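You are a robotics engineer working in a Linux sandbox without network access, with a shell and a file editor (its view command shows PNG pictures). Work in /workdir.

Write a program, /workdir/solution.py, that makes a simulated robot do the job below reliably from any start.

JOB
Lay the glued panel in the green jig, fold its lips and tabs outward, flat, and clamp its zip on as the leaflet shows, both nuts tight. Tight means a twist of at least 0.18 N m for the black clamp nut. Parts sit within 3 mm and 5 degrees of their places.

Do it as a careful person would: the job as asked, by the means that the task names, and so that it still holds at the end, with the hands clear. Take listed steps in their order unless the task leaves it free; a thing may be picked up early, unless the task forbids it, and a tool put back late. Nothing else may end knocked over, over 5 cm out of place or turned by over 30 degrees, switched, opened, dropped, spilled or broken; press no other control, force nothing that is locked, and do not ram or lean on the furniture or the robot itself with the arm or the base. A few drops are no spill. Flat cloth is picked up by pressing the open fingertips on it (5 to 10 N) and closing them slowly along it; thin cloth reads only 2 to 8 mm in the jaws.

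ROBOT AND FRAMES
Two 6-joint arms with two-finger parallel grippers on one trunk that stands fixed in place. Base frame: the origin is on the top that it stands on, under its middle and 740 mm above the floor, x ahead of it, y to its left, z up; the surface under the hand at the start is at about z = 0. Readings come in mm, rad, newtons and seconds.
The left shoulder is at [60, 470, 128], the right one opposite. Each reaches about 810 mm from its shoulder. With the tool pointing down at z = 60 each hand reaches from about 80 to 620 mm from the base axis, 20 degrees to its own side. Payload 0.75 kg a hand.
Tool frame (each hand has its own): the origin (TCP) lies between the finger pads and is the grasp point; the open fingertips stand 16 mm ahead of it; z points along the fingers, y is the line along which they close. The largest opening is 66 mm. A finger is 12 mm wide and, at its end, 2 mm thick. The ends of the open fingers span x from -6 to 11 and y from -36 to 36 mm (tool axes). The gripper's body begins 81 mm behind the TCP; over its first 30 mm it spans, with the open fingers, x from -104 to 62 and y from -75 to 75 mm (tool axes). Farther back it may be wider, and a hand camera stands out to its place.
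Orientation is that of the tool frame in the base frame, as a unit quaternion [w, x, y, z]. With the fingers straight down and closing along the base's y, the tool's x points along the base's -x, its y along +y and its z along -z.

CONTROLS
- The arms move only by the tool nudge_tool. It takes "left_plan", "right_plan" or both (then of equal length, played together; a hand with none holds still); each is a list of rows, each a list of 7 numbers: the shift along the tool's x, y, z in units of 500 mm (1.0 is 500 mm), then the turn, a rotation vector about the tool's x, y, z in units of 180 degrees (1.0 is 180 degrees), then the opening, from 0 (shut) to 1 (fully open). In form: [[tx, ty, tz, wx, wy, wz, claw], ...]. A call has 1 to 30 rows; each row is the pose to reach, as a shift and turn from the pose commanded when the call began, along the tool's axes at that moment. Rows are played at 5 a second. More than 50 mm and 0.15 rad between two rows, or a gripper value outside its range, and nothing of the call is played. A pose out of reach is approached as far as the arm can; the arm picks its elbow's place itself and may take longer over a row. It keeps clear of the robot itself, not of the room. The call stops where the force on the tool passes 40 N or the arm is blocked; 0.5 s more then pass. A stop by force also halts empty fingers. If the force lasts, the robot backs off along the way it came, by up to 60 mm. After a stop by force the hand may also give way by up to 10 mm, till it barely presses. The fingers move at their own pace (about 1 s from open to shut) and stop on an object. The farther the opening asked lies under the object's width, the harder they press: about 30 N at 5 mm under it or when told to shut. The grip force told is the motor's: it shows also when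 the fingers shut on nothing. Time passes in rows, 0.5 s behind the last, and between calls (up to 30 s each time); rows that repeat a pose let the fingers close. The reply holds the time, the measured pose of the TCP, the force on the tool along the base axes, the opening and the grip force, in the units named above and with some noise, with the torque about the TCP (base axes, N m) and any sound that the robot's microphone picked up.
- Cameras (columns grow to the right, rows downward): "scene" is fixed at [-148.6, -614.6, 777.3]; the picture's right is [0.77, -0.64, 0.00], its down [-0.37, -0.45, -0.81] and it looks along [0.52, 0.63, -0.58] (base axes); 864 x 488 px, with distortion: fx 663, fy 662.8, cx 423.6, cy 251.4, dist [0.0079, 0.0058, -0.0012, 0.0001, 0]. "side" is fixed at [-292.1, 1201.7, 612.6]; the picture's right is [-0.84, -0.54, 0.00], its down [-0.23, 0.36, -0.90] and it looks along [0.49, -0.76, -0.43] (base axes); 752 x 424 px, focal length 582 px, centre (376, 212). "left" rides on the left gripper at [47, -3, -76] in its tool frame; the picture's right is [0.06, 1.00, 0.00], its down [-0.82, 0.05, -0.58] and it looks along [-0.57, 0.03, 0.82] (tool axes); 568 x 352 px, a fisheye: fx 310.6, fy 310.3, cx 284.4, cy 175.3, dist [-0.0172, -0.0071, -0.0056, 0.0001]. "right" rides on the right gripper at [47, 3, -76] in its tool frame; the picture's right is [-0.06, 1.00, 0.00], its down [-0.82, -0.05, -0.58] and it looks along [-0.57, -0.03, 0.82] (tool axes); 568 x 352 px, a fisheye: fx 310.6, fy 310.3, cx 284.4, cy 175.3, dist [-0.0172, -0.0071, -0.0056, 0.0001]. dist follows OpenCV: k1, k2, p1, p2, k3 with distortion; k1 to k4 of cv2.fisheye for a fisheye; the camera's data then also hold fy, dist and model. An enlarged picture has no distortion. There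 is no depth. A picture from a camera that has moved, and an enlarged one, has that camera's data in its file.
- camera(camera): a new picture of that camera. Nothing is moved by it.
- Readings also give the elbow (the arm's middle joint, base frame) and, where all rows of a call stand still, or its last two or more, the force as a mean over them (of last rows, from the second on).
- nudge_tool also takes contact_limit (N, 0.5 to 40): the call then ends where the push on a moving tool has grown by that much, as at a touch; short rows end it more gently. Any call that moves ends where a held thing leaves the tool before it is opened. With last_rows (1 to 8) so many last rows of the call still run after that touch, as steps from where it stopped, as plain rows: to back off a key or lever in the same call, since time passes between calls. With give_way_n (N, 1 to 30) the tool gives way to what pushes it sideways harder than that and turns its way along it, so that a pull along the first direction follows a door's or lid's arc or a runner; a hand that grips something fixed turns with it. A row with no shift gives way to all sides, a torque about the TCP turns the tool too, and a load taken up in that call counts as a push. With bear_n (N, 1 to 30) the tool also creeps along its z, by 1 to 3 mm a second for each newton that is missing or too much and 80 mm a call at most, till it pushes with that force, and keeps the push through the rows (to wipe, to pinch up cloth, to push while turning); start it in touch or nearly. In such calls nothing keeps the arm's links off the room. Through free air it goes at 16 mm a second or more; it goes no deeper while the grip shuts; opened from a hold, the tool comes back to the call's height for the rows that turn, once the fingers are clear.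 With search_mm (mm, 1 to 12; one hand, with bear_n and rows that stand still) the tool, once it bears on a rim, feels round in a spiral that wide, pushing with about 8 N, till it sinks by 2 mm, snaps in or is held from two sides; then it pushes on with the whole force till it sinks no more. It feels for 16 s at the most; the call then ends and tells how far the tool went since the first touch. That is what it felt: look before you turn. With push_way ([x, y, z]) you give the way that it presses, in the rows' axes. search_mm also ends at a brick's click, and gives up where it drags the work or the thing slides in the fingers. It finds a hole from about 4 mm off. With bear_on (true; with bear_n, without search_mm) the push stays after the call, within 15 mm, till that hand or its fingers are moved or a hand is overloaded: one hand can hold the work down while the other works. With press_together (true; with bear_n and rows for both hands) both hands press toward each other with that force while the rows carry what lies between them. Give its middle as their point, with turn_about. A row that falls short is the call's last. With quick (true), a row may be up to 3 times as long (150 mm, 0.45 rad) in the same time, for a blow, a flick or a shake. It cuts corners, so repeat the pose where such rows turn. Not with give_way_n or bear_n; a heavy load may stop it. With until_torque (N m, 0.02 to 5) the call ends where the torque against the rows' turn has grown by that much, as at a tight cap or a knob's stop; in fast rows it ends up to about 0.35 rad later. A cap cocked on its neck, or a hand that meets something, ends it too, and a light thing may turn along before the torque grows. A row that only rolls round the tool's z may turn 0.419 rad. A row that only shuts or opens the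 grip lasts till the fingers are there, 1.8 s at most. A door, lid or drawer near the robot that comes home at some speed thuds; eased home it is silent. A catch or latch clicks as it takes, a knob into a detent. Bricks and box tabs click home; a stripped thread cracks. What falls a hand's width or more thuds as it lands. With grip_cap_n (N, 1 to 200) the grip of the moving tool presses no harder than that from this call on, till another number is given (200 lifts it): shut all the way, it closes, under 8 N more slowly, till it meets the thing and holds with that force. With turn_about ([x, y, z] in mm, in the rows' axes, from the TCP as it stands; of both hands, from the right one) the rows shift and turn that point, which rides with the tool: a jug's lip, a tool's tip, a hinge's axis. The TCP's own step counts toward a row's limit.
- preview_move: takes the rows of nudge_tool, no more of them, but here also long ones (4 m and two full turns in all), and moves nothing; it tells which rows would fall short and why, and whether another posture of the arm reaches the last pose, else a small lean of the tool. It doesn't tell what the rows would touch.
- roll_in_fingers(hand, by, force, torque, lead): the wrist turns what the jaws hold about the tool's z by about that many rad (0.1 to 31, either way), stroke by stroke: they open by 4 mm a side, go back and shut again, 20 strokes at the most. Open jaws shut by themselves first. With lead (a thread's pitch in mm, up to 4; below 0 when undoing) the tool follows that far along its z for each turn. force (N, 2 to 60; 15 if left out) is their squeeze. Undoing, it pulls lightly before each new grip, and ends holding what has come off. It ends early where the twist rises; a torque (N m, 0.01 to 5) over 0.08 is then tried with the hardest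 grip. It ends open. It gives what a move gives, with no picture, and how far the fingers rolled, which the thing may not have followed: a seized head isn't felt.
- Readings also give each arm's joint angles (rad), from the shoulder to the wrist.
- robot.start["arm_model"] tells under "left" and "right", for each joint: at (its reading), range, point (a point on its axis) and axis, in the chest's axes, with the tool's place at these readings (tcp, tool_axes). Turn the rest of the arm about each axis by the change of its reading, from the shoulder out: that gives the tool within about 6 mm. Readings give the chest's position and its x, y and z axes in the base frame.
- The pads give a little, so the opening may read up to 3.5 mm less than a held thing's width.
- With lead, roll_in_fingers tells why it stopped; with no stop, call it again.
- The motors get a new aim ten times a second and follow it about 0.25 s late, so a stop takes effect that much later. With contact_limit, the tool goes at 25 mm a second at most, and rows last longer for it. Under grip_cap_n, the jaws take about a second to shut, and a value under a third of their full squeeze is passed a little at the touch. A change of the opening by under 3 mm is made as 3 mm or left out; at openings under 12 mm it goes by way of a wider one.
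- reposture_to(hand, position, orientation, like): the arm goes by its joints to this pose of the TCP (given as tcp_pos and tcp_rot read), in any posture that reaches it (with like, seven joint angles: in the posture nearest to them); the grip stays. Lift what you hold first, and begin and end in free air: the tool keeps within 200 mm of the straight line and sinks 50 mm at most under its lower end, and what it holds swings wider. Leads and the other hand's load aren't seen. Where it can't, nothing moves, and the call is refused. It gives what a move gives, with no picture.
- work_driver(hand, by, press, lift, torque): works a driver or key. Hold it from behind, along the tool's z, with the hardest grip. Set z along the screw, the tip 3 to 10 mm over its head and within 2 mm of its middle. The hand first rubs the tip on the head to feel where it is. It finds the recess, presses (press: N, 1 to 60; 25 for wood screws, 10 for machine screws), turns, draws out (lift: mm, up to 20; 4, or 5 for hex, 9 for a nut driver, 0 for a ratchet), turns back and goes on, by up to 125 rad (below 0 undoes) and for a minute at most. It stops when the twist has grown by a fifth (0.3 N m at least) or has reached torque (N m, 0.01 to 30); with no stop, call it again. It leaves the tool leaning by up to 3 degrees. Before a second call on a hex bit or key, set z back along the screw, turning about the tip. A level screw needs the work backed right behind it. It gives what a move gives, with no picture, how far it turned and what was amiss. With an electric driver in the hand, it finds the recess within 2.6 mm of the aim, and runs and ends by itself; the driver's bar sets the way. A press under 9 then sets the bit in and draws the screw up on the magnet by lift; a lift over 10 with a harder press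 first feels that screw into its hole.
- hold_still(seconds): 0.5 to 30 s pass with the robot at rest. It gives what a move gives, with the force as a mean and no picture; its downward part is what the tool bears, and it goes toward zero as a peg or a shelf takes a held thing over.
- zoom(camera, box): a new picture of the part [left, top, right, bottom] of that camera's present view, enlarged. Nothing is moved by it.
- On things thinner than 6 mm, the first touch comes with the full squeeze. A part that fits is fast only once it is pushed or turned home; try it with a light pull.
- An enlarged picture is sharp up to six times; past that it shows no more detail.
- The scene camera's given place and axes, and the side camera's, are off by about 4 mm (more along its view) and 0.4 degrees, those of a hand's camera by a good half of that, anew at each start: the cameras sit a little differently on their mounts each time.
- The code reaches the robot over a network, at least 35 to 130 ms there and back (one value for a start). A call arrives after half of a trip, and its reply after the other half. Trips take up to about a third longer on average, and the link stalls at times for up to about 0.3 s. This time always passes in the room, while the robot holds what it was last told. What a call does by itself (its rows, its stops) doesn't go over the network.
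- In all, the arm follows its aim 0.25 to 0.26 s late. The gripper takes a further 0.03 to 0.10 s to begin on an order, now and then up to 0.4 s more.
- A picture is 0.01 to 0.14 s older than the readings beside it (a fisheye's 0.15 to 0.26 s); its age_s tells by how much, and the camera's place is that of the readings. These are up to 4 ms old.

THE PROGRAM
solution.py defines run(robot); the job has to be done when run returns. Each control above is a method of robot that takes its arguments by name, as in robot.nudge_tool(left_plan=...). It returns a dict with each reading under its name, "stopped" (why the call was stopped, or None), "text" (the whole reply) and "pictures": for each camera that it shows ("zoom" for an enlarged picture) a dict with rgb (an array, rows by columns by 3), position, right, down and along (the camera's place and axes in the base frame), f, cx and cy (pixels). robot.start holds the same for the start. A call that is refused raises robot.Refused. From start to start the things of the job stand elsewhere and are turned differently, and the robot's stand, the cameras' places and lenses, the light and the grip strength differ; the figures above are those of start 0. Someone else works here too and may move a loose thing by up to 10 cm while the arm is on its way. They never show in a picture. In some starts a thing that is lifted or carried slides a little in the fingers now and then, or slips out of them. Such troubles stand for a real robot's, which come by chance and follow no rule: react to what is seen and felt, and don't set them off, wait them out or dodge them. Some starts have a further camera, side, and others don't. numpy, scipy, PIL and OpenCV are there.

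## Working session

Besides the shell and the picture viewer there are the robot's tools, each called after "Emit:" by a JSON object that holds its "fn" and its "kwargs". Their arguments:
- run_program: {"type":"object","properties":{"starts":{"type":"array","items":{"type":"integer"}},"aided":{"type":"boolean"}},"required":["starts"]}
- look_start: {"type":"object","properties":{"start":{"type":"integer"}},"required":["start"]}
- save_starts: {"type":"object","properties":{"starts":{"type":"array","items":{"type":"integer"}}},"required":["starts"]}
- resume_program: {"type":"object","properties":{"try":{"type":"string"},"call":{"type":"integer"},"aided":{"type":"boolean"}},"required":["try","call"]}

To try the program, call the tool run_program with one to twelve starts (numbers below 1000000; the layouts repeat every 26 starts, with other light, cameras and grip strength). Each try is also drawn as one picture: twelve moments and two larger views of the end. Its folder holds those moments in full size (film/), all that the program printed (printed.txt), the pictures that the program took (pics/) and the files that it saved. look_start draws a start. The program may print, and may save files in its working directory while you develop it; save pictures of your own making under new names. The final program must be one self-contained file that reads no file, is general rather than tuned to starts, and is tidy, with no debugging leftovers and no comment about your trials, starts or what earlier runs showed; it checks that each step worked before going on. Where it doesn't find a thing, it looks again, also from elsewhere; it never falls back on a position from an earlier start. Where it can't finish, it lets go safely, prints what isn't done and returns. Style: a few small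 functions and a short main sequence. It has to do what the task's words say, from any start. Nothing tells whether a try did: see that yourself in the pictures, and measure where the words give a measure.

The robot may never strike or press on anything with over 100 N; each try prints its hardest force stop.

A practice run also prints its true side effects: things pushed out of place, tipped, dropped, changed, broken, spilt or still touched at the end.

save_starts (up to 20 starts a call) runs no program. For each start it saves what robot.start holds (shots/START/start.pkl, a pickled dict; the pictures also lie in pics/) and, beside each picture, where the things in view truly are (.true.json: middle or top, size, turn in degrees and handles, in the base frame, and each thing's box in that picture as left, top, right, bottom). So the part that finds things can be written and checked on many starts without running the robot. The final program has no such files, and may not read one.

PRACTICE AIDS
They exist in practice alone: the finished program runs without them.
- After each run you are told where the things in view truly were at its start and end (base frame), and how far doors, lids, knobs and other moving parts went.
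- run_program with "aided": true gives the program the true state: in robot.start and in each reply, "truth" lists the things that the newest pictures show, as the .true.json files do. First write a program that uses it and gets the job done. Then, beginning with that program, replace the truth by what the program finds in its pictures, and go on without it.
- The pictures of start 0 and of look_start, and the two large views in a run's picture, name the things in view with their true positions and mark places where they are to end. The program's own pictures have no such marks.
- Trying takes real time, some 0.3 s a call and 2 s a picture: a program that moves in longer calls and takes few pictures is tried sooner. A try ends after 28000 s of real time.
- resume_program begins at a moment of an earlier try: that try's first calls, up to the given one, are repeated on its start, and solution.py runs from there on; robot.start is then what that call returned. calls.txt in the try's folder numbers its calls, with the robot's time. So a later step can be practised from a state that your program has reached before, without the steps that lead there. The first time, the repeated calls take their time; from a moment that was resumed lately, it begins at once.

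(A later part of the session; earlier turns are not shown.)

```bash
cd /workdir && cat src/a_base.py src/b_models.py src/d_arm.py
```

```text
"""Zip window job: lay the panel in the jig, fold its flaps, stack zip, frame, pad and bar, tighten the nuts.

Lengths are mm, poses are 4x4 matrices.  Every thing has its own frame: z up from its underside, y along its length.
Models of the things are fitted to the edges in the pictures.  One Kalman filter holds their poses together with the
arms' joint offsets and the cameras' mounting errors, so each picture also calibrates the arm that took it.
"""
from contextlib import suppress

import cv2
import numpy as np
from scipy.spatial import ConvexHull
from scipy.spatial.transform import Rotation

inv = np.linalg.inv
norm = np.linalg.norm
rad = np.radians


class Failed(Exception):
    """A step can't be finished."""


class OutOfReach(Failed):
    """An arm can't get to a pose; it hasn't moved."""


# ---------------------------------------------------------------- geometry

def pose(rotation=None, position=(0, 0, 0)):
    T = np.eye(4)
    T[:3, 3] = position
    if rotation is not None:
        u, _, vt = np.linalg.svd(rotation)
        T[:3, :3] = u @ vt
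    return T


def shift(x=0.0, y=0.0, z=0.0):
    return pose(None, (x, y, z))


def turn(axis, degrees):
    return pose(Rotation.from_euler(axis, degrees, degrees=True).as_matrix())


def from_step(step):
    """Pose from a shift and a rotation vector."""
    T = shift(*step[:3])
    T[:3, :3] = cv2.Rodrigues(np.array(step[3:], float))[0]
    return T


def to_step(T):
    return np.r_[T[:3, 3], Rotation.from_matrix(T[:3, :3]).as_rotvec()]


def apply(T, points):
    return np.asarray(points, float) @ T[:3, :3].T + T[:3, 3]


def adjoint(T):
    R = T[:3, :3]
    return np.block([[R, np.cross(T[:3, 3], R.T).T], [np.zeros((3, 3)), R]])


def yaw_of(T):
    return np.degrees(np.arctan2(T[1, 0], T[0, 0]))


def tilt_of(T):
    return np.degrees(np.arccos(np.clip(abs(T[2, 2]), 0, 1)))


def wrap(degrees, period=360):
    return (degrees + period / 2) % period - period / 2


def level(T, z):
    """The pose laid flat at height z."""
    return shift(T[0, 3], T[1, 3], z) @ turn('z', yaw_of(T))


def between(A, B, part):
    return A @ from_step(part * to_step(inv(A) @ B))


def rectangle(half_x, half_y, x=0.0, y=0.0, radius=0.0):
    """Counter-clockwise outline, with rounded corners if a radius is given."""
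    outline = []
    for k, (sx, sy) in enumerate([(1, 1), (-1, 1), (-1, -1), (1, -1)]):
        for a in rad(90 * k + np.linspace(0, 90, 7 if radius else 1)):
            outline.append((x + sx * (half_x - radius) + radius * np.cos(a),
                            y + sy * (half_y - radius) + radius * np.sin(a)))
    return np.array(outline)


def circle(radius, x=0.0, y=0.0, corners=12):
    a = np.arange(corners) * 2 * np.pi / corners
    return np.c_[x + radius * np.cos(a), y + radius * np.sin(a)]


def lifted(outline, z):
    return np.c_[outline, np.full(len(outline), float(z))]


# ---------------------------------------------------------------- what the things look like

def ramp(value, low, high):
    return np.clip((value - low) / (high - low), 0, 1)


# How well a pixel fits a colour.  The arguments are logarithms relative to the table's colour:
# brightness, red over green, blue over green.
COLOURS = {
    'green': lambda l, r, b: ramp(-r, .10, .22) * ramp(-r - b, .08, .22) * ramp(-l, .05, .25),
    'red': lambda l, r, b: ramp(r, .38, .55) * ramp(r + b, .2, .4),
    'black': lambda l, r, b: ramp(-l, .65, .95) * (1 - ramp(abs(r), .14, .26)),
    'grey': lambda l, r, b: ramp(-l, .4, .6) * (1 - ramp(abs(r), .12, .22)),
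    'charcoal': lambda l, r, b: COLOURS['grey'](l, r, b) * ramp(np.maximum(b, -.2 * l - .15), .03, .08),
    'pale': lambda l, r, b: ramp(b - r, .03, .09) * ramp(l, -.6, -.4) * ramp(b, -.02, .03),
    'white': lambda l, r, b: ramp(l + 1.5 * b, .08, .22) * ramp(l, -.15, 0),
    'metal': lambda l, r, b: ramp(b - r, .01, .06) * ramp(l, -.85, -.6) * ramp(r, -.2, -.12),
    'dark': lambda l, r, b: ramp(-l, .5, .8),
    'bright': lambda l, r, b: ramp(l, -1.0, -.7),
}
SHADES = {'black': -1, 'grey': -1, 'metal': 1}        # darker than their own shadows; lighter than the grey panel


class Outline:
    """Edges of an upright prism, with a colour on their left.  Seen sides of a solid one count as that colour."""

    def __init__(self, corners, top, colour, bottom=None, closed=True, beyond=None, spacing=4.0):
        corners = np.array([(*corner, top)[:3] for corner in corners], float)
        self.bottom, self.colour, self.beyond = bottom, colour, beyond
        points, ways = [], []
        for a, b in list(zip(corners, np.roll(corners, -1, 0)))[:None if closed else -1]:
            count = max(1, int(norm(b - a) / spacing), min(12, int(norm(b - a) / 2.5)))
            points += [a + (b - a) * (k + .5) / count for k in range(count)]
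            ways += [(b - a) / norm(b - a)] * count
        self.points, self.ways = np.array(points), np.array(ways)
        self.ends = abs(self.ways[:, 0]) > .7

    def seen_from(self, eye):
        points = self.points.copy()
        if self.bottom is not None:
            points[np.cross(eye - points, self.ways)[:, 2] > 0, 2] = self.bottom
        return points


class Model:
    def __init__(self, name, colour, corners, height, outlines, hole=None):
        self.name, self.colour, self.corners, self.height = name, colour, np.array(corners), height
        self.outlines, self.hole = outlines, hole
        self.hull = ConvexHull(np.r_[lifted(corners, 0), lifted(corners, height)]).equations


JIG_TOP, REST_TOP, STUD_Y, STUD_TOP, BLOCK_TOP = 20.0, 14.0, 135.0, 53.4, 31.3
WINDOW_X = 30.5                                       # from the middle of the panel to that of its window


def jig_model():
    corners = [(53.3, -155.5), (53.3, 155.5), (-114.3, 155.5), (-114.3, 40.5), (-70.3, 40.5), (-70.3, -40.5),
               (-114.3, -40.5), (-114.3, -155.5)]
    outlines = [Outline(corners, JIG_TOP - .5, 'green', 0, beyond='bright')]
    for s in (1, -1):
        block = s * np.array([(-22, 107), (-22, 149), (22, 149), (22, 107)])
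        outlines.append(Outline(block, BLOCK_TOP, 'green', closed=False, beyond='bright'))
        outlines += [Outline(circle(4.85, x, s * 142)[::-1], JIG_TOP + .5, 'green', beyond='bright')
                     for x in (-100.5, 39.5)]
    return Model('jig', 'green', corners, JIG_TOP, outlines)


def strip_model(name, colour, half_x, half_y, height, solid, slot=None, holes=()):
    corners = rectangle(half_x, half_y)
    outlines = [Outline(corners, height, colour, 0 if solid else None)] + [Outline(h[::-1], height, colour) for h in holes]
    return Model(name, colour.split()[0], corners, height, outlines, slot)


def panel_model():
    corners = rectangle(69.5, 105, radius=22)
    return Model('panel', 'pale', corners, 1.2, [Outline(corners, 1.2, 'pale')], rectangle(6.5, 86, WINDOW_X))


def nut_model():
    return Model('nut', 'charcoal', circle(14), 15, [Outline(circle(13.72, corners=24), 14.3, 'grey', .7)])


def fingertips_model():
    """The inner edges of the fully open fingers, in the tool's frame."""
    edge = np.array([(7.6, 33.1, 16), (-1.6, 33.1, 16), (-8.4, 34.9, -4)])
    outlines = [Outline(corners, 0, 'dark', closed=False, spacing=9) for corners in (edge, edge[::-1] * (1, -1, 1))]
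    return Model('fingertips', 'dark', rectangle(5, 33), 16, outlines)


JIG, PANEL, NUT, FINGERTIPS = jig_model(), panel_model(), nut_model(), fingertips_model()
POCKET = Model('pocket', None, rectangle(18, 8, 0, 119), BLOCK_TOP, [])
SLOT = rectangle(5.8, 85)
ZIP = strip_model('zip', 'black', 15, 116, 1, True)
FRAME = strip_model('frame', 'white pale', 17, 98, 2, True, SLOT, [SLOT])
PAD = strip_model('pad', 'red', 14.7, 116, 6, True, SLOT)
BAR = strip_model('bar', 'metal', 16, 149, 8, False, holes=[circle(3.5, 0, y) for y in (STUD_Y, -STUD_Y)])

# The finger on the tool's +y side, measured from the inner edge of its tip.
TIP_X, TIP_Z = 3.0, 16.0
FINGER = ConvexHull([(TIP_X + s * x, y, z) for s in (1, -1) for x, y, z in
                     [(5.2, 0, TIP_Z), (5.2, 1.5, TIP_Z), (29, 4, -46), (29, 22, -46), (32, 4, -54), (32, 23, -54),
                      (22, 5, -81), (22, 23, -81)]]).equations


# ---------------------------------------------------------------- arms

DOWN = turn('y', 180)
JOINTS = [0, 1, 3, 4, 5, 6]                           # the readings' third joint doesn't exist on these arms
LOOSE = rad([.05, .08, .1, .1, .15, .1])              # part of the joints' error that changes with the posture
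MAX_OPENING = 66.0
WRIST, ARM_LENGTH = 200.0, 606.0                      # from the wrist to the TCP, and from the shoulder to the wrist
SAFE_HEIGHT = 85.0                                    # fingertips at this height pass over all but the leaflet
LEAFLET_FOOT, LEAFLET_SLOPE = 180.0, .7               # it stands behind the jig, at this x or more, and leans back


class Arm(Camera):
    """An arm with its hand camera.  Poses are those of the true tool, with the joints' offsets taken into account."""

    def __init__(self, robot, belief, name, jig):
        super().__init__(robot, belief, name)
        self.jig, model = jig, robot.start['arm_model'][name]
        self.axes = np.array(model['axis'])[JOINTS]
        self.axes /= norm(self.axes, axis=1, keepdims=True)
        self.pivots = np.array(model['point'])[JOINTS] + robot.start['chest position']
        self.home = np.array(model['at'])[JOINTS]
        self.home_tool = pose(np.array(model['tool_axes']).T, np.add(model['tcp'], robot.start['chest position']))
        self.limits = np.array(model['range'])[JOINTS]
        self.offsets, self.loose = np.zeros(6), np.zeros(6)
        self.bias = np.zeros(6)
        self.opening = MAX_OPENING
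        self.read(robot.start)
        self.command, self.pictured = self.joints, self.joints
        self.on_tool = inv(self.forward(self.joints)[0]) @ Picture(robot.start['pictures'][name]).told
        self.tips = Thing(belief, FINGERTIPS)

    def first_spread(self):
        return np.r_[2, 2, 3, rad([.25] * 3), rad([1.5, 1.2, 1.2, 2.5, 2, 2.5]), LOOSE]

    def correct(self, step):
        super().correct(step[:6])
        self.offsets, self.loose = self.offsets + step[6:12], self.loose + step[12:]

    def forward(self, joints):
        """The tool's pose and each joint's twist in the base frame."""
        T, twists = np.eye(4), []
        for axis, pivot, angle in zip(self.axes, self.pivots, joints - self.home):
            way = T[:3, :3] @ axis
            twists.append(np.r_[np.cross(apply(T, pivot), way), way])
            T = T @ shift(*pivot) @ from_step(np.r_[0, 0, 0, axis * angle]) @ shift(*-pivot)
        return T @ self.home_tool, np.array(twists).T

    def inverse(self, target, joints):
        for _ in range(40):
            T, twists = self.forward(joints)
            step = np.linalg.solve(adjoint(inv(T)) @ twists, to_step(inv(T) @ target))
            joints = joints + step * min(1, .3 / (abs(step).max() + 1e-12))
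            if abs(step).max() < 1e-4:
                return joints
        return None

    def read(self, reply):
        """The joint angles are told coarsely; the tool's pose refines them."""
        w, x, y, z = reply[self.name + '_tcp_rot']
        told = pose(Rotation.from_quat([x, y, z, w]).as_matrix(), reply[self.name + '_tcp_pos'])
        joints = np.array(reply[self.name + '_joint angles'])[JOINTS]
        T, twists = self.forward(joints)
        weights = np.r_[[rad(.5)] * 3, [1] * 3]
        rows = weights[:, None] * (adjoint(inv(T)) @ twists)
        self.joints = joints + np.linalg.solve(rows.T @ rows + np.eye(6), rows.T @ (weights * to_step(inv(T) @ told)))
        self.width = reply[self.name + '_gripper_width']
        self.force = np.array(reply[self.name + '_contact_force'])  #DEV
        self.twist = reply[self.name + '_wrist_torque'][2]
        self.reply = reply

    def error(self):
        return self.offsets + self.loose

    def tool(self):
        return self.forward(self.joints + self.error())[0]

    def take(self):
        keep = np.exp(-norm(self.joints - self.pictured) / .3 - .05)
        self.belief.loosen(self.block[12:], LOOSE, keep)
        self.loose, self.pictured = self.loose * keep, self.joints
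        picture = super().take()
        if not self.tips.known and self.width > MAX_OPENING - .3:
            self.tips.put(np.eye(4), [.4, .15, .2, .2, .4, .2], self)
            self.tips.known = fit(self, picture, self.tips, least=.7)
            note('tips', self.name, self.report, self.tips.known, st(self.mount), st(self.tips.local))  #DEV
        return picture

    def eye(self, picture):
        return self.tool() @ self.on_tool @ self.mount

    def blockers(self):
        return [(self.tool() @ np.diag([1, s, 1, 1]) @ shift(y=self.width / 2), FINGER) for s in (1, -1)]

    def sensitivity(self, picture, thing):
        rates = super().sensitivity(picture, thing)
        if thing.holder is not self:
            twists = adjoint(inv(self.eye(picture))) @ self.forward(self.joints + self.error())[1]
            rates[:, self.block[6:]] = -np.c_[twists, twists]
        return rates

    def route(self, targets, pace):
        """Joint readings along straight lines through the targets, one for each row."""
        joints = self.joints + self.error()
        T, path = self.forward(joints)[0], []
        for target in targets:
            step = to_step(inv(T) @ target)
            count = int(np.ceil(max(norm(step[:3]) / pace, norm(step[3:]) / min(.11, pace / 100), 1e-6)))
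            for k in range(1, count + 1):
                joints = self.inverse(between(T, target, k / count), joints)
                if joints is None or not self.allows(joints - self.error()):
                    raise OutOfReach(f"the {self.name} hand can't reach its place")
                path.append(joints - self.error())
            T = target
        return path

    def allows(self, joints, margin=.03):
        return (joints > self.limits[:, 0] + margin).all() and (joints < self.limits[:, 1] - margin).all()

    def azimuth(self, T):
        x, y, _ = apply(T, (0, 0, -WRIST)) - self.pivots[1]
        return np.degrees(np.arctan2(y, x))

    def reaches(self, T, bend=16.0):
        """Whether the tool gets to this pose in the usual posture, with the elbow bent by at least so many degrees."""
        if norm(apply(T, (0, 0, -WRIST)) - self.pivots[1]) > ARM_LENGTH * np.cos(rad(bend) / 2):
            return False
        joints = self.inverse(T, np.array([rad(self.azimuth(T)) * self.axes[0, 2], .2, 1.7, 0, 1.25, 0]))
        return joints is not None and joints[4] > .3 and self.allows(joints - self.error(), .12)

    def raised(self, T):
        """The pose lifted to the safe height, and drawn toward the shoulder as far as the arm needs it."""
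        behind = (inv(self.jig.pose) @ T)[0, 3] - LEAFLET_FOOT if self.jig.known else -np.inf
        height = np.clip(90 + behind / LEAFLET_SLOPE, SAFE_HEIGHT, 185)
        T = shift(z=max(0, height - apply(T, (0, 0, TIP_Z))[2])) @ T
        out = apply(T, (0, 0, -WRIST)) - self.pivots[1]
        spare = np.sqrt(max((ARM_LENGTH - 6) ** 2 - out[2] ** 2, 1)) - norm(out[:2])
        return shift(*out[:2] / norm(out[:2]) * min(spare, 0)) @ T

    def travel(self, target, opening=None, pace=40.0):
        """Go up, across and down, turning the way round that the wrist allows."""
        ends = [self.raised(self.tool()), self.raised(target)]
        first, last = [self.azimuth(T) + wrap(yaw_of(T @ DOWN) - self.azimuth(T)) for T in ends]
        unturned = turn('z', first - last) @ ends[1]
        count, way = int(abs(last - first) / 18) + 1, []
        for part in np.linspace(0, 1, count + 1):
            T = turn('z', part * (last - first)) @ between(ends[0], unturned, part)
            T[:3, 3] = ends[0][:3, 3] + part * (ends[1][:3, 3] - ends[0][:3, 3])
            way.append(self.raised(T))
        self.move(*way, target, pace=pace, opening=opening)

    def friction(self, joints):
        """The command that holds these angles without strain, and how far each joint trails it either way."""
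        reach = norm((self.forward(joints)[0][:3, 3] - self.pivots[0])[:2])
        return joints + self.bias - rad([0, .003 * reach - .6, 0, 0, 0, 0]), rad([.13, .5 + .0012 * reach, .42, .17, .22, .2])

    def send(self, commands, opening=None, **options):
        """Play rows of joint commands.  False if the call was stopped."""
        self.opening = self.opening if opening is None else opening
        claw = float(np.clip(self.opening / MAX_OPENING, 0, 1))
        aims = [self.forward(self.command)[0]]
        for command in commands:
            last, T = aims[-1], self.forward(command)[0]
            step = to_step(inv(last) @ T)
            count = int(max(norm(step[:3]) / 48, norm(step[3:]) / .145)) + 1
            aims += [between(last, T, k / count) for k in range(1, count + 1)]
        for k in range(0, len(aims) - 1, 30):
            rows = [to_step(inv(aims[k]) @ T) / (500, 500, 500, np.pi, np.pi, np.pi) for T in aims[k + 1:k + 31]]
            self.read(self.robot.nudge_tool(**{self.name + '_plan': [[*row.tolist(), claw] for row in rows]}, **options))
            if self.reply['stopped']:
                self.command = self.joints
                return False
        self.command = commands[-1]
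        return True

    def follow(self, path, opening=None, free=True, **options):
        """Go through joint readings, leading each joint by its friction.  In free air, learn from where it ends."""
        start, commands = self.joints, []
        lead = self.command - self.friction(start)[0]
        for last, joints in zip([start] + path, path):
            middle, play = self.friction(joints)
            lead = np.clip(lead + (joints - last) * play / rad(.04), -play, play)
            commands.append(middle + lead)
        done = self.send(commands + [commands[-1], commands[-1], middle] * free, opening, **options)
        if done and free:
            self.bias += (joints - self.joints) * (abs(lead) >= play) * (.8 if norm(joints - start) > .1 else .4)
        return done

    def move(self, *targets, pace=40.0, opening=None, free=True):
        if not self.follow(self.route(targets, pace), opening, free):
            raise Failed(f'the {self.name} hand was stopped: {self.reply["stopped"]}')

    def touch(self, target):
        """Go to the target in short steps, or till the hand is held back; then it stops pushing."""
        start = self.tool()
        way, slack = (target - start)[:3, 3], rad(.7) * norm((start[:3, 3] - self.pivots[0])[:2])
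        aim = done = 0
        while done < norm(way) - 1:
            aim += min(3.5, norm(way) - done)
            self.follow(self.route([between(start, target, aim / norm(way))], 2), free=False)
            before, done = done, (self.tool() - start)[:3, 3] @ way / norm(way)
            note('  touch', round(aim, 1), round(done, 1), self.force)  #DEV
            if self.reply['stopped'] or (aim - done > slack and done - before < 1.8):
                break
        self.send([self.friction(self.joints)[0]])

    def settle(self, target, within=.5, levers=(40, 40, 120), tries=6):
        """Bring the fingertips to the target.  Joints stick and jump, so small errors are left to the wrist."""
        weights = np.r_[1, 1, .4, levers]
        for _ in range(tries):
            T, twists = self.forward(self.joints + self.error())
            tip = inv(T @ shift(z=TIP_Z))
            miss, rates = to_step(tip @ target @ shift(z=TIP_Z)), adjoint(tip) @ twists
            if norm(weights * miss) < within:
                break
            used = (abs(np.linalg.solve(rates, miss)) > rad(.2)) | (np.arange(6) > 2)
            step = np.zeros(6)
            step[used] = np.linalg.lstsq(weights[:, None] * rates[:, used], weights * miss, rcond=None)[0]
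            step[abs(step) < rad(.05)] = 0
            if not step.any() or not self.follow([self.joints + step]):
                break

    def roll(self, angle, **options):
        """Turn the wrist alone, clockwise as seen from behind the tool.  False if the call was stopped."""
        count = int(abs(angle) / .4) + 1
        rows = [[0, 0, 0, 0, 0, float(angle * k / count / np.pi), self.opening / MAX_OPENING] for k in range(1, count + 1)]
        self.read(self.robot.nudge_tool(**{self.name + '_plan': rows}, **options))
        self.command = self.joints if self.reply['stopped'] else self.command - np.eye(6)[5] * angle
        return not self.reply['stopped']

    def grip(self, opening, rows=4, **options):
        self.send([self.command] * rows, opening, **options)

    def holds(self, width):
        return self.opening == 0 and abs(self.width - width + 1) < 3.5
```

```bash
cd /workdir && cat src/c_vision.py
```

```text
# ---------------------------------------------------------------- pictures

class Picture:
    """One picture with its lens.  Camera axes: x right, y down, z along the view."""

    def __init__(self, data):
        self.lens = {k: v for k, v in data.items() if k != 'rgb'}
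        self.told = pose(np.c_[data['right'], data['down'], data['along']], data['position'])
        self.rgb = cv2.GaussianBlur(np.asarray(data['rgb'], np.float32), (0, 0), .6)
        self.size = np.array(self.rgb.shape[1::-1])
        self.tones, self.maps = None, {}

    def project(self, points):
        lens, (x, y, z) = self.lens, np.moveaxis(points, -1, 0)
        k, r = lens.get('dist', np.zeros(5)), np.maximum(np.hypot(x, y), 1e-9)
        if lens.get('model') == 'fisheye':
            t = np.minimum(np.arctan2(r, z), 1.4)
            s = t * (1 + k[0] * t ** 2 + k[1] * t ** 4 + k[2] * t ** 6 + k[3] * t ** 8) / r
            a, b = x * s, y * s
        else:
            a, b = x / np.maximum(z, .2 * r), y / np.maximum(z, .2 * r)
            r2 = np.minimum(a * a + b * b, 1)
            s = 1 + k[0] * r2 + k[1] * r2 ** 2 + k[4] * r2 ** 3
            a, b = (a * s + 2 * k[2] * a * b + k[3] * (r2 + 2 * a * a),
                    b * s + 2 * k[3] * a * b + k[2] * (r2 + 2 * b * b))
        return np.stack([lens['cx'] + lens['f'] * a, lens['cy'] + lens.get('fy', lens['f']) * b], -1)

    def rays(self, pixels):
        """Approximate directions of view."""
        a, b = np.moveaxis((pixels - (self.lens['cx'], self.lens['cy'])) / self.lens['f'], -1, 0)
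        if self.lens.get('model') != 'fisheye':
            return np.stack([a, b, np.ones_like(a)], -1)
        r, k = np.maximum(np.hypot(a, b), 1e-9), self.lens['dist']
        t = r / (1 + k[0] * r ** 2 + k[1] * r ** 4 + k[2] * r ** 6)
        return np.stack([a * np.sin(t) / r, b * np.sin(t) / r, np.cos(t)], -1)

    @staticmethod
    def sample(image, pixels):
        pixels = pixels.astype(np.float32)
        return cv2.remap(image, pixels[..., 0], pixels[..., 1], cv2.INTER_LINEAR)

    def table_colour(self):
        """The commonest bright colour on the table's plane."""
        grid = np.mgrid[100:560:8, -350:520:8, 0:1].reshape(3, -1).T
        pixels = self.project(apply(inv(self.told), grid))
        colours = self.sample(self.rgb, pixels[None, ((pixels > 1) & (pixels < self.size - 2)).all(1)])[0] + 1
        colours = colours[colours.mean(1) > .7 * np.percentile(colours.mean(1), 85)]
        hues = np.log(colours[:, [0, 2]] / colours[:, [1]])
        near = norm(hues[:, None] - hues[None, ::3], axis=2) < .03
        return np.median(colours[::3][near[near.sum(1).argmax()]], 0)

    def balance(self, table):
        scaled = (self.rgb + 6) / (table + 6).astype(np.float32)
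        red, green, blue = np.moveaxis(np.log(scaled), -1, 0)
        self.tones = (np.log(scaled.mean(2)), red - green, blue - green)

    def colour(self, name):
        if name not in self.maps:
            self.maps[name] = COLOURS[name](*self.tones).astype(np.float32)
        return self.maps[name]

    def clear_of(self, solids, margin=1.5):
        """1 where none of the solids (pose in camera axes, hull planes) is in view."""
        grid = np.stack(np.meshgrid(np.arange(1.5, self.size[0], 4), np.arange(1.5, self.size[1], 4)), -1)
        rays, clear = self.rays(grid), np.ones(grid.shape[:2], np.float32)
        for T, planes in solids:
            rate = rays @ (T[:3, :3] @ planes[:, :3].T)
            reach = -(planes[:, :3] @ inv(T)[:3, 3] + planes[:, 3] - margin) / np.where(rate == 0, 1e-9, rate)
            clear[np.where(rate < 0, reach, 0).max(-1) < np.where(rate >= 0, reach, np.inf).min(-1)] = 0
        return cv2.resize(cv2.erode(clear, None), tuple(self.size), interpolation=cv2.INTER_NEAREST)

    def find_edges(self, outline, pixels, normals, reach, clear):
        """Along each normal, the strongest edge with the outline's colour on its inner side only."""
        steps = np.arange(-np.ceil(reach.max()) - 3, np.ceil(reach.max()) + 3.1, .5)
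        lines = pixels[:, None] + steps[:, None] * normals[:, None]
        along = (normals[:, ::-1] * (1, -1))[:, None]

        def profile(image):
            return sum(self.sample(image, lines + k * along) for k in (-1, 0, 1)) / 3

        rgb, free = profile(self.rgb), profile(clear) > .99
        colours = np.array([profile(self.colour(name)) for name in outline.colour.split()])
        slope = norm(rgb[:, 7:-5] - rgb[:, 5:-7], axis=2)
        contrast = (colours[..., 1:-11] - colours[..., 11:-1]).max(0)
        if outline.colour in SHADES:
            light = profile(self.tones[0]) * SHADES[outline.colour]
            contrast = np.maximum(contrast, colours[0, :, 1:-11] * ramp(light[:, 3:-9] - light[:, 9:-3], .08, .22))
        score = slope * np.clip(contrast - .3, 0, .5) * 2 * free[:, :-12] * free[:, 12:]
        if outline.beyond:
            score *= profile(self.colour(outline.beyond))[:, 11:-1]
        steps = steps[6:-6]
        score *= (slope >= np.roll(slope, 1, 1)) & (slope >= np.roll(slope, -1, 1)) & (abs(steps) <= reach[:, None])
        score *= np.exp(-.5 * (steps / reach[:, None]) ** 2)
        i, j = np.arange(len(score)), score[:, 1:-1].argmax(1) + 1
        before, peak, after = slope[i, j - 1], slope[i, j], slope[i, j + 1]
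        offsets = steps[j] + np.clip(.25 * (before - after) / (before - 2 * peak + after - 1e-6), -.25, .25)
        middle = len(steps) // 2
        return offsets, score[i, j] > 2.5, free[:, middle] & free[:, middle + 12]


# ---------------------------------------------------------------- what the robot believes

class Belief:
    """Joint covariance of the small errors of everything that is estimated; each part owns a block of it.

    The first entry is the swell: by how many pixels blur moves a thing's edges outward in the picture at hand."""

    def __init__(self):
        self.parts, self.cov = [], np.zeros((1, 1))

    def add(self, part, spread):
        start = len(self.cov)
        self.cov = np.pad(self.cov, (0, len(spread)))
        part.block = np.arange(start, len(self.cov))
        self.parts.append(part)
        self.loosen(part.block, spread)

    def loosen(self, block, spread, keep=0.0):
        """Keep only a share of what is known about a block."""
        self.cov[block, :] *= keep
        self.cov[:, block] *= keep
        self.cov[block, block] += (1 - keep ** 2) * np.square(spread)

    def correct(self, step):
        for part in self.parts:
            part.correct(step[part.block])

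    def gain(self, rates, noise):
        return self.cov @ rates.T @ inv(rates @ self.cov @ rates.T + np.diag(np.square(noise)))

    def observe(self, indices, values, noise):
        """Learn that some of the errors have these values, unless that is most unlikely."""
        if values @ np.linalg.solve(self.cov[np.ix_(indices, indices)] + np.diag(np.square(noise)), values) > 20:
            return False
        gain = self.gain(np.eye(len(self.cov))[indices], noise)
        self.cov = self.cov - gain @ self.cov[indices]
        self.correct(gain @ values)
        return True


class Thing:
    """A thing's pose: in the base frame, or in the tool frame of the hand that holds it."""

    def __init__(self, belief, model):
        self.belief, self.model, self.name = belief, model, model.name
        self.local, self.holder, self.known = np.eye(4), None, False
        belief.add(self, np.zeros(6))

    @property
    def pose(self):
        return self.holder.tool() @ self.local if self.holder else self.local

    @property
    def solid(self):
        return self.pose, self.model.hull

    def put(self, local, spread, holder=None):
        """Spread: mm along its x, y, z, then degrees about them."""
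        self.local, self.holder, self.known = local, holder, True
        self.belief.loosen(self.block, np.r_[spread[:3], rad(spread[3:])])

    def correct(self, step):
        self.local = self.local @ from_step(step)

    def reverse(self):
        """It lies the other way round."""
        self.local, signs = self.local @ turn('z', 180), np.ones(len(self.belief.cov))
        signs[self.block] = (-1, -1, 1, -1, -1, 1)
        self.belief.cov = self.belief.cov * np.outer(signs, signs)

    def doubt(self, spread):
        """It may have moved by about so much."""
        self.belief.cov[self.block, self.block] += np.square(np.r_[spread[:3], rad(spread[3:])])

    def rests_at(self, z):
        """Whether it seems to lie flat at this height; if so, take it that it does."""
        step = to_step(inv(self.local) @ level(self.local, z))[2:5]
        return self.belief.observe(self.block[2:5], step, [.2, rad(.1), rad(.2)])


class Camera:
    """A fixed camera; its mounting error is estimated."""

    def __init__(self, robot, belief, name):
        self.robot, self.belief, self.name = robot, belief, name
        self.mount, self.table = np.eye(4), Picture(robot.start['pictures'][name]).table_colour()
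        belief.add(self, self.first_spread())

    def first_spread(self):
        return np.r_[4, 4, 7, rad([.4, .4, .4])]

    def correct(self, step):
        self.mount = self.mount @ from_step(step)

    def take(self):
        picture = Picture(self.robot.camera(camera=self.name)['pictures'][self.name])
        picture.balance(self.table)
        return picture

    def eye(self, picture):
        return picture.told @ self.mount

    def blockers(self):
        return []

    def sensitivity(self, picture, thing):
        """How the errors move a thing in the camera's axes."""
        rates = np.zeros((6, len(self.belief.cov)))
        rates[:, self.block[:6]] = -np.eye(6)
        rates[:, thing.block] = adjoint(inv(self.eye(picture)) @ thing.pose)
        return rates


def clear_view(camera, picture, solids):
    eye = inv(camera.eye(picture))
    return picture.clear_of([(eye @ T, planes) for T, planes in solids])


def match_edges(camera, picture, thing, clear, cov, widest):
    """The thing's edges as found in the picture: rates, offsets from the model (px), and which are found, in view, ends."""
    T, rates = inv(camera.eye(picture)) @ thing.pose, camera.sensitivity(picture, thing)
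    matches = []
    for outline in thing.model.outlines:
        points = apply(T, outline.seen_from(inv(T)[:3, 3]))
        pixels = picture.project(points)
        slopes = np.stack([picture.project(points + .1 * e) - pixels for e in np.eye(3)], -1) / .1
        ways = np.einsum('nij,nj->ni', slopes, outline.ways @ T[:3, :3].T)
        normals = ways[:, ::-1] * (-1, 1) / (norm(ways, axis=1, keepdims=True) + 1e-9)
        inside = ((pixels > -widest) & (pixels < picture.size + widest)).all(1) & (points[:, 2] > 10)
        if inside.any():
            pull = np.einsum('ni,nij->nj', normals, slopes)[inside]
            rows = np.c_[pull, np.cross(points[inside], pull)] @ rates
            rows[:, 0] = 1
            reach = np.clip(3 * np.sqrt(abs(((rows @ cov) * rows).sum(1))) + .4 * widest, 2.5, widest)
            edges = picture.find_edges(outline, pixels[inside], normals[inside], reach, clear)
            matches.append((rows, *edges, outline.ends[inside]))
    if not matches:
        return np.zeros((0, len(cov))), np.zeros(0), *np.zeros((3, 0), bool)
    return [np.concatenate(column) for column in zip(*matches)]


def fit(camera, picture, thing, covers=(), first_step=None, least=.45, widest=30):
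    """Update the belief so that the thing's model lies on the picture's edges; undone unless it fits.

    The thing may be hidden by the fingers and by the covers."""
    belief = camera.belief
    belief.loosen([0], [.3])
    total = np.zeros(len(belief.cov)) if first_step is None else first_step.copy()
    belief.correct(total)
    clear = clear_view(camera, picture, list(covers) + camera.blockers() * (thing.model is not FINGERTIPS))
    for reach in [r for r in (30, 22, 16, 11, 8, 6, 4, 3, 2.5, 2.5) if r <= widest]:
        rows, offsets, found, shown, ends = match_edges(camera, picture, thing, clear, belief.cov, reach)
        offsets, step = offsets - total[0], np.zeros(len(total))
        for scale in (reach / 2, reach / 4, reach / 5):
            weights = found / (1 + ((offsets - rows @ step) / scale) ** 2) / max(reach / 3, 1) ** 2
            system = np.eye(len(total)) + belief.cov @ (rows.T * weights) @ rows
            step = np.linalg.solve(system, belief.cov @ (rows.T * weights) @ (offsets + rows @ total)) - total
        belief.correct(step)
        total += step
    surprise = total @ np.linalg.solve(belief.cov + 1e-10 * np.eye(len(total)), total)
    hits = found & (abs(offsets - rows @ step) < 1)
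    camera.report = f'{surprise:.1f} {hits.sum()}/{shown.sum()} e{hits[ends].sum()}/{shown[ends].sum()} s{total[0]:.2f}'  #DEV
    shares = [hits[group].sum() / shown[group].sum() for group in (ends, ~ends) if shown[group].sum() > 3]
    if surprise > 60 or hits.sum() < 8 or sum(shares) <= least * len(shares) or hits[ends].sum() < .3 * shown[ends].sum() - 1.5:
        belief.correct(-total)
        return False
    cov = np.linalg.solve(system, belief.cov)
    belief.cov = (cov + cov.T) / 2
    return True


def candidates(camera, picture, model, z, centre, radius, yaws, count=3):
    """Poses at height z, within a radius of a centre, at which the picture shows the model's colour and outline."""
    cell = 1.0 if model is NUT else 2.5
    half = int((abs(model.corners).max() * 1.3 + 14) / cell)
    span = np.arange(-int(radius / cell) - half, int(radius / cell) + half + 1) * cell
    xs, ys = np.meshgrid(centre[0] + span, centre[1] + span)
    eye = inv(camera.eye(picture))
    pixels = picture.project(apply(eye, np.stack([xs, ys, np.full_like(xs, z + model.height * .6)], -1)))
    clear = picture.sample(clear_view(camera, picture, camera.blockers()), pixels)
    votes = (2 * picture.sample(picture.colour(model.colour), pixels) - 1) * clear
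    best, best_yaw = np.full(xs.shape, -9.0), np.zeros(xs.shape)
    for yaw in yaws:
        body = np.zeros((2 * half + 1,) * 2, np.uint8)
        for outline, value in ((model.corners, 1), (model.hole, 0)):
            if outline is not None:
                corners = (apply(turn('z', yaw), lifted(outline, 0))[:, :2] / cell + half) * 16
                cv2.fillPoly(body, [corners.astype(np.int32)], value, shift=4)
        grown = cv2.dilate(body, cv2.getStructuringElement(cv2.MORPH_ELLIPSE, (2 * int(12 / cell) + 1,) * 2)) - body
        score = cv2.filter2D(votes, -1, body / body.sum() - grown / grown.sum(), borderType=cv2.BORDER_CONSTANT) / 2
        best_yaw[score > best] = yaw
        best = np.maximum(best, score)
    best[np.hypot(xs - centre[0], ys - centre[1]) > radius] = -9
    poses = []
    while len(poses) < count and best.max() > .25:
        k = np.unravel_index(best.argmax(), best.shape)
        poses.append(shift(xs[k], ys[k], z) @ turn('z', best_yaw[k]))
        camera.scores = ([] if len(poses) == 1 else camera.scores) + [round(float(best[k]), 2)]  #DEV
        best[np.hypot(xs - xs[k], ys - ys[k]) < 26] = -9
    return poses


def step_to_see(camera, picture, thing, seen):
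    """The likeliest correction of the belief that makes the thing appear at the pose where it is seen."""
    rates = (adjoint(inv(thing.pose) @ camera.eye(picture)) @ camera.sensitivity(picture, thing))[[0, 1, 5]]
    return camera.belief.gain(rates, [1, 1, rad(1)]) @ to_step(inv(thing.pose) @ seen)[[0, 1, 5]]


def look_up(camera, picture, image, points):
    """The image's values at a grid of points (base frame); not a number where they are hidden."""
    pixels = picture.project(apply(inv(camera.eye(picture)), points))
    values = picture.sample(image, pixels)
    values[picture.sample(clear_view(camera, picture, camera.blockers()), pixels) < .99] = np.nan
    return values
```

```bash
cd /workdir && cat src/e_find.py src/g_nuts.py
```

```text
# ---------------------------------------------------------------- finding things

TABLE_MIDDLE, TABLE_RADIUS = (330, 150), 480
SEEN_SPREAD = [15, 15, 6, 3, 2, 5]


class Bench:
    """The cameras, the arms and the things, with all that is believed about them."""

    def __init__(self, robot):
        self.robot, self.belief = robot, Belief()
        self.scene = Camera(robot, self.belief, 'scene')
        self.jig, self.panel, self.zip, self.frame, self.pad, self.bar, *self.nuts = [
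            Thing(self.belief, model) for model in (JIG, PANEL, ZIP, FRAME, PAD, BAR, NUT, NUT)]
        self.left, self.right = [Arm(robot, self.belief, name, self.jig) for name in ('left', 'right')]
        self.stack, self.origins = set(), {}              # the things that are in place; where each first lay

    def park(self, arm):
        place = fingertips(shift(*arm.pivots[0][:2]), x=230, z=190)
        if norm(arm.tool()[:3, 3] - place[:3, 3]) > 40:
            arm.travel(place, MAX_OPENING)

    def use(self, arm):
        """The other arm gets out of the way."""
        self.park(self.left if arm is self.right else self.right)
        return arm

    def over_jig(self, point):
        return outside_jig(apply(inv(self.jig.pose), point)) < 0

    def fit_jig(self, arm, picture, thing=None, **options):
        covers = [part.solid for part in self.stack | {thing} if part]
        seen = fit(arm, picture, self.jig, covers, **options)
        note('jig', arm.report)  #DEV
        return seen

    def fit_thing(self, camera, picture, thing, **options):
        """The black zip's ends can't be told from the shadows in the pockets."""
        shadows = [(self.jig.pose @ turn('z', yaw), POCKET.hull) for yaw in (0, 180) if thing.model is ZIP]
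        return fit(camera, picture, thing, [] if thing.holder else shadows, **options)

    def arm_for(self, point):
        return self.use(self.left if point[1] > -25 or norm((point - self.left.pivots[0])[:2]) < 560 else self.right)


def outside_jig(point):
    """How far a point (in the jig's frame) lies outside the jig's outline."""
    return -cv2.pointPolygonTest(JIG.corners.astype(np.float32), (float(point[0]), float(point[1])), True)


def fingertips(T, x=0.0, y=0.0, z=0.0, yaw=0.0, lean=0.0):
    """The tool's pose with its fingertips at a point of T.  At yaw 0 the camera looks toward x, and the wrist leans so."""
    return T @ shift(x, y, z) @ turn('z', yaw) @ turn('y', lean) @ DOWN @ shift(-TIP_X, 0, -TIP_Z)


def go_to_view(arm, T, height, yaws):
    """Look at the origin of T from above, leaning toward the shoulder where it is far."""
    way = np.degrees(np.arctan2(*(T[:3, 3] - arm.pivots[0])[1::-1]))
    for lean in range(0, 61, 10):
        for yaw in sorted(yaws, key=lambda yaw: abs(wrap(yaw_of(T) + yaw - way))):
            leaning = shift(*T[:3, 3]) @ turn('z', way) @ turn('y', -lean)
            view = fingertips(leaning, z=height, yaw=yaw_of(T) + yaw - way)
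            if arm.reaches(view, 25):
                return arm.travel(arm.raised(view), MAX_OPENING)
    raise OutOfReach('a thing lies too far away')


def lookouts(bench):
    """Cameras that show the table from one place after another."""
    for arm in (bench.right, bench.left):
        bench.park(arm)
    yield bench.scene
    for arm, x, y in [(bench.left, 260, 250), (bench.left, 380, 380), (bench.right, 280, -100)]:
        for yaw in (0, -45, -90, -135, 45, 90, 135):
            with suppress(OutOfReach):
                go_to_view(bench.use(arm), shift(x, y), 210, [yaw])
            yield arm


def sightings(camera, picture, thing, z, centre, radius):
    """Poses at which the thing's outline may be in the picture, the best first."""
    model = thing.model
    yaws = {JIG: range(-45, 46, 5), PANEL: range(-180, 180, 6), NUT: [0]}.get(model, range(-90, 90, 5))
    return candidates(camera, picture, model, z, centre, radius, yaws, 6 if model is NUT else 3)


def leans(thing):
    return tilt_of(thing.pose) > 25


def recognise(bench, camera, picture, thing, T, least):
    """Fit the thing to the picture, beginning at the pose T.  One nut isn't taken for the other."""
    thing.put(T, {JIG: [15, 15, .1, .02, .02, 4], NUT: [15, 15, 7, .1, .1, .1]}.get(thing.model, SEEN_SPREAD))
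    thing.doubt([0, 0, 0, 0, 10 * leans(thing), 0])
    thing.known = bench.fit_thing(camera, picture, thing, least=least, widest=8 if camera is bench.scene else 22)
    if thing.model is NUT and any(n.known and n is not thing and norm((n.pose - thing.pose)[:2, 3]) < 24 for n in bench.nuts):
        thing.known = False
    note('recognise', thing.name, camera.name, camera.report, thing.known, st(thing.local))  #DEV
    return thing.known


def slider_end(arm, picture, zip_):
    """1 or -1 for the end of the zip that has the slider, which is wider than the teeth; 0 if it can't be told."""
    widths = []
    for side in (1, -1):
        points = [[(x, side * y, 3) for x in np.arange(-11, 11.1, .5)] for y in range(73, 81)]
        across = look_up(arm, picture, picture.rgb, apply(zip_.pose, points)).mean(0)
        contrast = np.maximum(norm(across - np.median(across[np.r_[:6, -6:0]], 0), axis=1) - 2, 0)
        widths.append(.5 * contrast.sum() / max(contrast.max(), 6))
    note('slider', widths)  #DEV
    return int(np.sign(widths[0] - widths[1])) if abs(widths[0] - widths[1]) > 1.8 else 0


def examine(bench, thing):
    """Measure the pose of a thing from close above the place where it is thought to be."""
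    for _ in range(3):
        expected = level(thing.pose, thing.pose[2, 3])
        arm = bench.arm_for(expected[:3, 3])
        if thing.model is NUT:
            go_to_view(arm, expected, 110, range(0, 360, 30))
        else:
            go_to_view(arm, expected, 140, [0, 180])
        picture = arm.take()
        bench.fit_jig(arm, picture, thing, widest=11)
        flat = [expected] + sightings(arm, picture, thing, expected[2, 3], expected[:2, 3], 120)
        leaning = [T @ turn('y', roll) for T in flat[:2] for roll in (35, -35, 60, -60)]
        guesses = [(.85, flat + leaning)] * (thing.model in (PAD, BAR)) + [(.6, flat)]
        found = any(recognise(bench, arm, picture, thing, T, least) for least, poses in guesses for T in poses)
        show(arm, picture, [bench.jig, thing], 'examine_' + thing.name)  #DEV
        if not found:
            break
        moved = to_step(inv(expected) @ thing.pose)
        if norm(moved[:2]) < 25 and abs(wrap(np.degrees(moved[5]), 180)) < 25:
            if not bench.over_jig(thing.pose[:3, 3]):
                thing.rests_at(0 if thing.model is NUT or thing.pose[2, 3] < REST_TOP / 2 else REST_TOP)
            if thing.model is not ZIP:
                return True
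            end = slider_end(arm, picture, thing)
            if end < 0:
                thing.reverse()
            if end:
                return True
    thing.known = False
    return False


def look_aslant(bench, thing):
    """A second view of a thing in the jig, which tells how high its ends lie."""
    arm = bench.use(bench.left)
    arm.travel(fingertips(bench.jig.pose @ shift(0, 0, JIG_TOP) @ turn('y', -25), x=15, z=125), MAX_OPENING)
    picture = arm.take()
    bench.fit_jig(arm, picture, thing, widest=11)
    seen = bench.fit_thing(arm, picture, thing, widest=16)
    note('aslant', thing.name, arm.report, seen)  #DEV
    show(arm, picture, [bench.jig, thing], 'aslant_' + thing.name)  #DEV
    return seen


def locate(bench, thing):
    """Find a thing: where it was, else wherever a camera shows its like."""
    if thing.known and examine(bench, thing):
        return
    tried = []
    for camera in lookouts(bench):
        picture = camera.take()
        z, least = (0, .6) if thing.model is NUT else (REST_TOP, .35)
        seen = [thing.pose for T in sightings(camera, picture, thing, z, TABLE_MIDDLE, TABLE_RADIUS)
                if recognise(bench, camera, picture, thing, T, least)]
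        for T in sorted(seen, key=lambda T: bench.over_jig(T[:3, 3])):
            if all(norm((T - other)[:2, 3]) > 60 for other in tried):
                tried.append(T)
                thing.put(T, SEEN_SPREAD)
                with suppress(OutOfReach):
                    if examine(bench, thing):
                        return
    thing.known = False
    raise Failed(f'the {thing.name} was not found')


def calibrate(bench, arm, views):
    """Learn the arm's offsets from pictures of the jig."""
    jig, good = bench.jig, 0
    bench.use(arm)
    for x, y, height, yaw in views:
        go_to_view(arm, jig.pose @ shift(x, y), height, [yaw, yaw + 180])
        picture = arm.take()
        seen = candidates(arm, picture, JIG, 0, jig.pose[:2, 3], 40, yaw_of(jig.pose) + np.arange(-8, 9, 1.5), 1)
        steps = [step_to_see(arm, picture, jig, T) for T in seen if not good] + [None]
        good += any(bench.fit_jig(arm, picture, first_step=step) for step in steps)
        note('calibrate', arm.name, arm.report, good, st(jig.local), np.degrees(arm.offsets), st(arm.mount))  #DEV
        show(arm, picture, [jig], 'calibrate')  #DEV
    if good < 2:
        raise Failed(f"the {arm.name} hand's camera doesn't make out the jig")


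def survey(bench):
    """Find the jig and calibrate both arms on it."""
    for camera in lookouts(bench):
        picture = camera.take()
        if any(recognise(bench, camera, picture, bench.jig, T, .45)
               for T in sightings(camera, picture, bench.jig, 0, TABLE_MIDDLE, TABLE_RADIUS)):
            break
    else:
        raise Failed('the jig was not found')
    calibrate(bench, bench.left, [(-110, 0, 210, 0), (-70, -10, 130, 45), (-80, 0, 110, -30), (-60, 70, 150, -90),
                                  (-20, -90, 90, -90)])
    calibrate(bench, bench.right, [(-60, -100, 200, 90), (-40, -120, 120, 45), (-20, -110, 100, 135), (0, -90, 90, -70)])


# ---------------------------------------------------------------- the nuts

NUT_OPENING = 38.0
TIGHT, SNUG = .27, .38                                # N m at the wrist, whose own friction takes .05: the least, the aim
HAND = np.array([(x, side * y, z) for side in (1, -1) for left, right, y, z in      # its outside, open round a nut
                 [(-3, 9, 23, 16), (-10, 16, 29, -2), (-26, 32, 44, -46), (-104, 70, 75, -81), (-104, 70, 25, -81)]
                 for x in np.linspace(left, right, 5)])


def slide_out(arm, top, distance):
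    """Shut fingertips press on a nut's top, behind its middle lest it tip, and slide it along -x."""
    def at(x, z):
        return fingertips(top, x=7 + x, z=z, yaw=-90)

    arm.travel(at(0, 9), 0)
    arm.settle(at(0, 9))
    arm.touch(at(0, -2))
    note('drag', (arm.tool() - at(0, 0))[:3, 3], arm.force, '')  #DEV
    arm.move(at(0, -4), at(-distance, -4), pace=4, free=False)
    note('dragged', (arm.tool() - at(-distance, 0))[:3, 3], arm.force, [(t['centre'], t.get('tilt')) for t in ROBOT.last.get('truth', []) if 'nut' in t['name']])  #DEV
    arm.move(shift(z=20) @ arm.tool(), pace=8)


def clear_notch(bench):
    """A nut in the jig's notch would be shut in by the panel."""
    arm, nut, notch = bench.use(bench.left), bench.nuts[0], bench.jig.pose @ shift(-100)
    for _ in range(5):
        go_to_view(arm, notch, 90, [0])
        picture = arm.take()
        bench.fit_jig(arm, picture, widest=11)
        found = any(recognise(bench, arm, picture, nut, T, .35) for T in sightings(arm, picture, nut, 0, notch[:2, 3], 36))
        show(arm, picture, [bench.jig, nut], 'notch')  #DEV
        nut.known = False
        if not found:
            return
        nut.rests_at(0)
        x, y, _ = (inv(notch) @ nut.pose)[:3, 3]
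        slide_out(arm, notch @ shift(x, y, NUT.height), x + 60)
    raise Failed("a nut can't be got out of the jig's notch")


def crowding(bench, nut, tool):
    """How close the hand comes to the jig, to the other nut and to the leaflet, whose ends may lie just beside the nut."""
    points = apply(inv(bench.jig.pose) @ tool, HAND)
    x, y, z = points.T
    here, other = [(inv(bench.jig.pose) @ n.pose)[:2, 3] for n in sorted(bench.nuts, key=lambda n: n is not nut)]
    end = np.clip(abs(here[1]) - 40, 165, 260) if here[0] > LEAFLET_FOOT else 260
    gaps = [np.maximum(.8 * (LEAFLET_FOOT + LEAFLET_SLOPE * z - x), abs(y) - end),
            np.maximum([outside_jig(point) for point in points], z - BAR_TOP),
            np.maximum(norm(points[:, :2] - other, axis=1) - 14, z - NUT.height)]
    return sum(np.maximum(25 - gap.min(), 0) ** 2 for gap in gaps) / 20


def nut_seat(bench, arm, stud, grasp):
    """The stud's pose, turned so that the arm gets there easily with a nut in this grasp; None if it doesn't."""
    ahead = arm.azimuth(bench.jig.pose @ stud @ DOWN) - yaw_of(bench.jig.pose) + 90
    ways = [stud @ turn('z', ahead + side * yaw) for yaw in range(0, 151, 30) for side in (1, -1)]
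    return next((seat for bend in (30, 16) for seat in ways
                 if arm.reaches(bench.jig.pose @ seat @ shift(z=STUD_TOP + 15) @ grasp, bend)), None)


def choose_nut_grasp(bench, nut, stud, tried):
    """The roomiest way to take the nut.  Its frame is turned so that the fingers close along its x."""
    grasps = {lean: grasp_at(NUT, 8 * np.sin(rad(lean)), -90, lean) for lean in range(-30, 21, 10)}
    poses = {yaw: shift(*nut.pose[:3, 3]) @ turn('z', yaw + 90) for yaw in range(-180, 180, 15)}
    for arm in (bench.left, bench.right):
        options = [(crowding(bench, nut, poses[yaw] @ grasps[lean]) + abs(wrap(yaw - arm.azimuth(nut.pose @ DOWN))) / 150
                    + abs(lean) / 8 + 20 * sum(abs(wrap(yaw - other, 180)) < 25 for other in tried), yaw, lean)
                   for yaw in poses for lean in grasps]
        for _, yaw, lean in sorted(options):
            if all(arm.reaches(shift(z=z) @ poses[yaw] @ grasps[lean]) for z in (0, 35)):
                seat = nut_seat(bench, arm, stud, grasps[lean])
                if seat is not None:
                    note('grasp nut', yaw, lean, _, arm.name)  #DEV
                    nut.put(poses[yaw], [1, 1, .3, .05, .05, .05])
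                    return bench.use(arm), grasps[lean], seat, yaw
    raise Failed('no arm reaches both a nut and its stud')


def put_on_stud(bench, arm, nut, seat):
    """Slip the held nut over the stud, down to where the thread begins, and let go of it."""
    slip_over_stud(bench, arm, nut, HANDLING[NUT], lambda z: bench.jig.pose @ seat @ shift(z=z) @ inv(nut.local))
    arm.grip(NUT_OPENING)
    nut.put(bench.jig.pose @ seat @ shift(z=STUD_TOP - 7), [.5, .5, 3, .1, .1, .1])
    bench.stack.add(nut)


def around(bench, stud, yaw):
    """The tool on the stud's axis, with the fingertips just above the bar."""
    return shift(*apply(bench.jig.pose @ stud, (0, 0, BAR_TOP + 3.5 + TIP_Z))) @ turn('z', yaw) @ DOWN


def take_hold(bench, arm, stud):
    """Wind the open hand back, centre it on the stud, and shut it on the nut."""
    arm.roll(arm.joints[5] - 2.4)
    arm.settle(around(bench, stud, yaw_of(arm.tool() @ DOWN)), within=1.2)
    arm.grip(0, grip_cap_n=30)
    if not arm.holds(HANDLING[NUT].width):
        raise Failed('there is no nut on the stud')


def is_tight(arm):
    """Turn on in small steps; whether the twist gets high enough and stays so."""
    twists = [0, 0, 0]
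    while len(twists) < 25 and np.mean(twists[-3:]) < SNUG:
        arm.roll(.035)
        twists.append(arm.twist)
    note('twists', twists)  #DEV
    return np.mean(twists[-3:]) > TIGHT


def screw_down(bench, stud):
    """Turn the nut on this stud stroke by stroke till it is tight."""
    arm = bench.use(bench.left)
    start = around(bench, stud, yaw_of(arm.tool() @ DOWN))
    if norm((start - arm.tool())[:2, 3]) > 15:
        arm.travel(shift(z=25) @ start, NUT_OPENING)
        arm.settle(shift(z=25) @ start, within=1.2)
    arm.move(start, pace=4, opening=NUT_OPENING)
    for _ in range(14):
        take_hold(bench, arm, stud)
        tight = not arm.roll(4.8, until_torque=.12) and is_tight(arm)
        note('stroke', round(arm.joints[5], 2), st(inv(bench.jig.pose @ stud) @ arm.tool())[:3], arm.width, arm.force, arm.twist, tight)  #DEV
        arm.grip(NUT_OPENING, 3)
        if tight:
            return arm.move(shift(z=30) @ arm.tool(), pace=8)
    raise Failed("the nut doesn't get tight")


def fetch_nut(bench, nut, stud):
    """Find a nut and put it on a stud.  The other one is looked for first, so that the hand keeps clear of it."""
    tried = []
    for other in bench.nuts:
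        if other is not nut and not other.known:
            locate(bench, other)
    for _ in range(8):
        locate(bench, nut)
        if norm((inv(bench.jig.pose @ stud) @ nut.pose)[:2, 3]) < 6:
            return bench.stack.add(nut)
        arm, grasp, seat, yaw = choose_nut_grasp(bench, nut, stud, tried)
        tried = [] if carry(bench, arm, nut, grasp, lambda: put_on_stud(bench, arm, nut, seat)) else tried + [yaw]
        if nut in bench.stack:
            return
    raise Failed("a nut can't be put on its stud")


def fasten(bench, nut, stud):
    bench.stack.discard(nut)
    fetch_nut(bench, nut, stud)
    screw_down(bench, stud)
```

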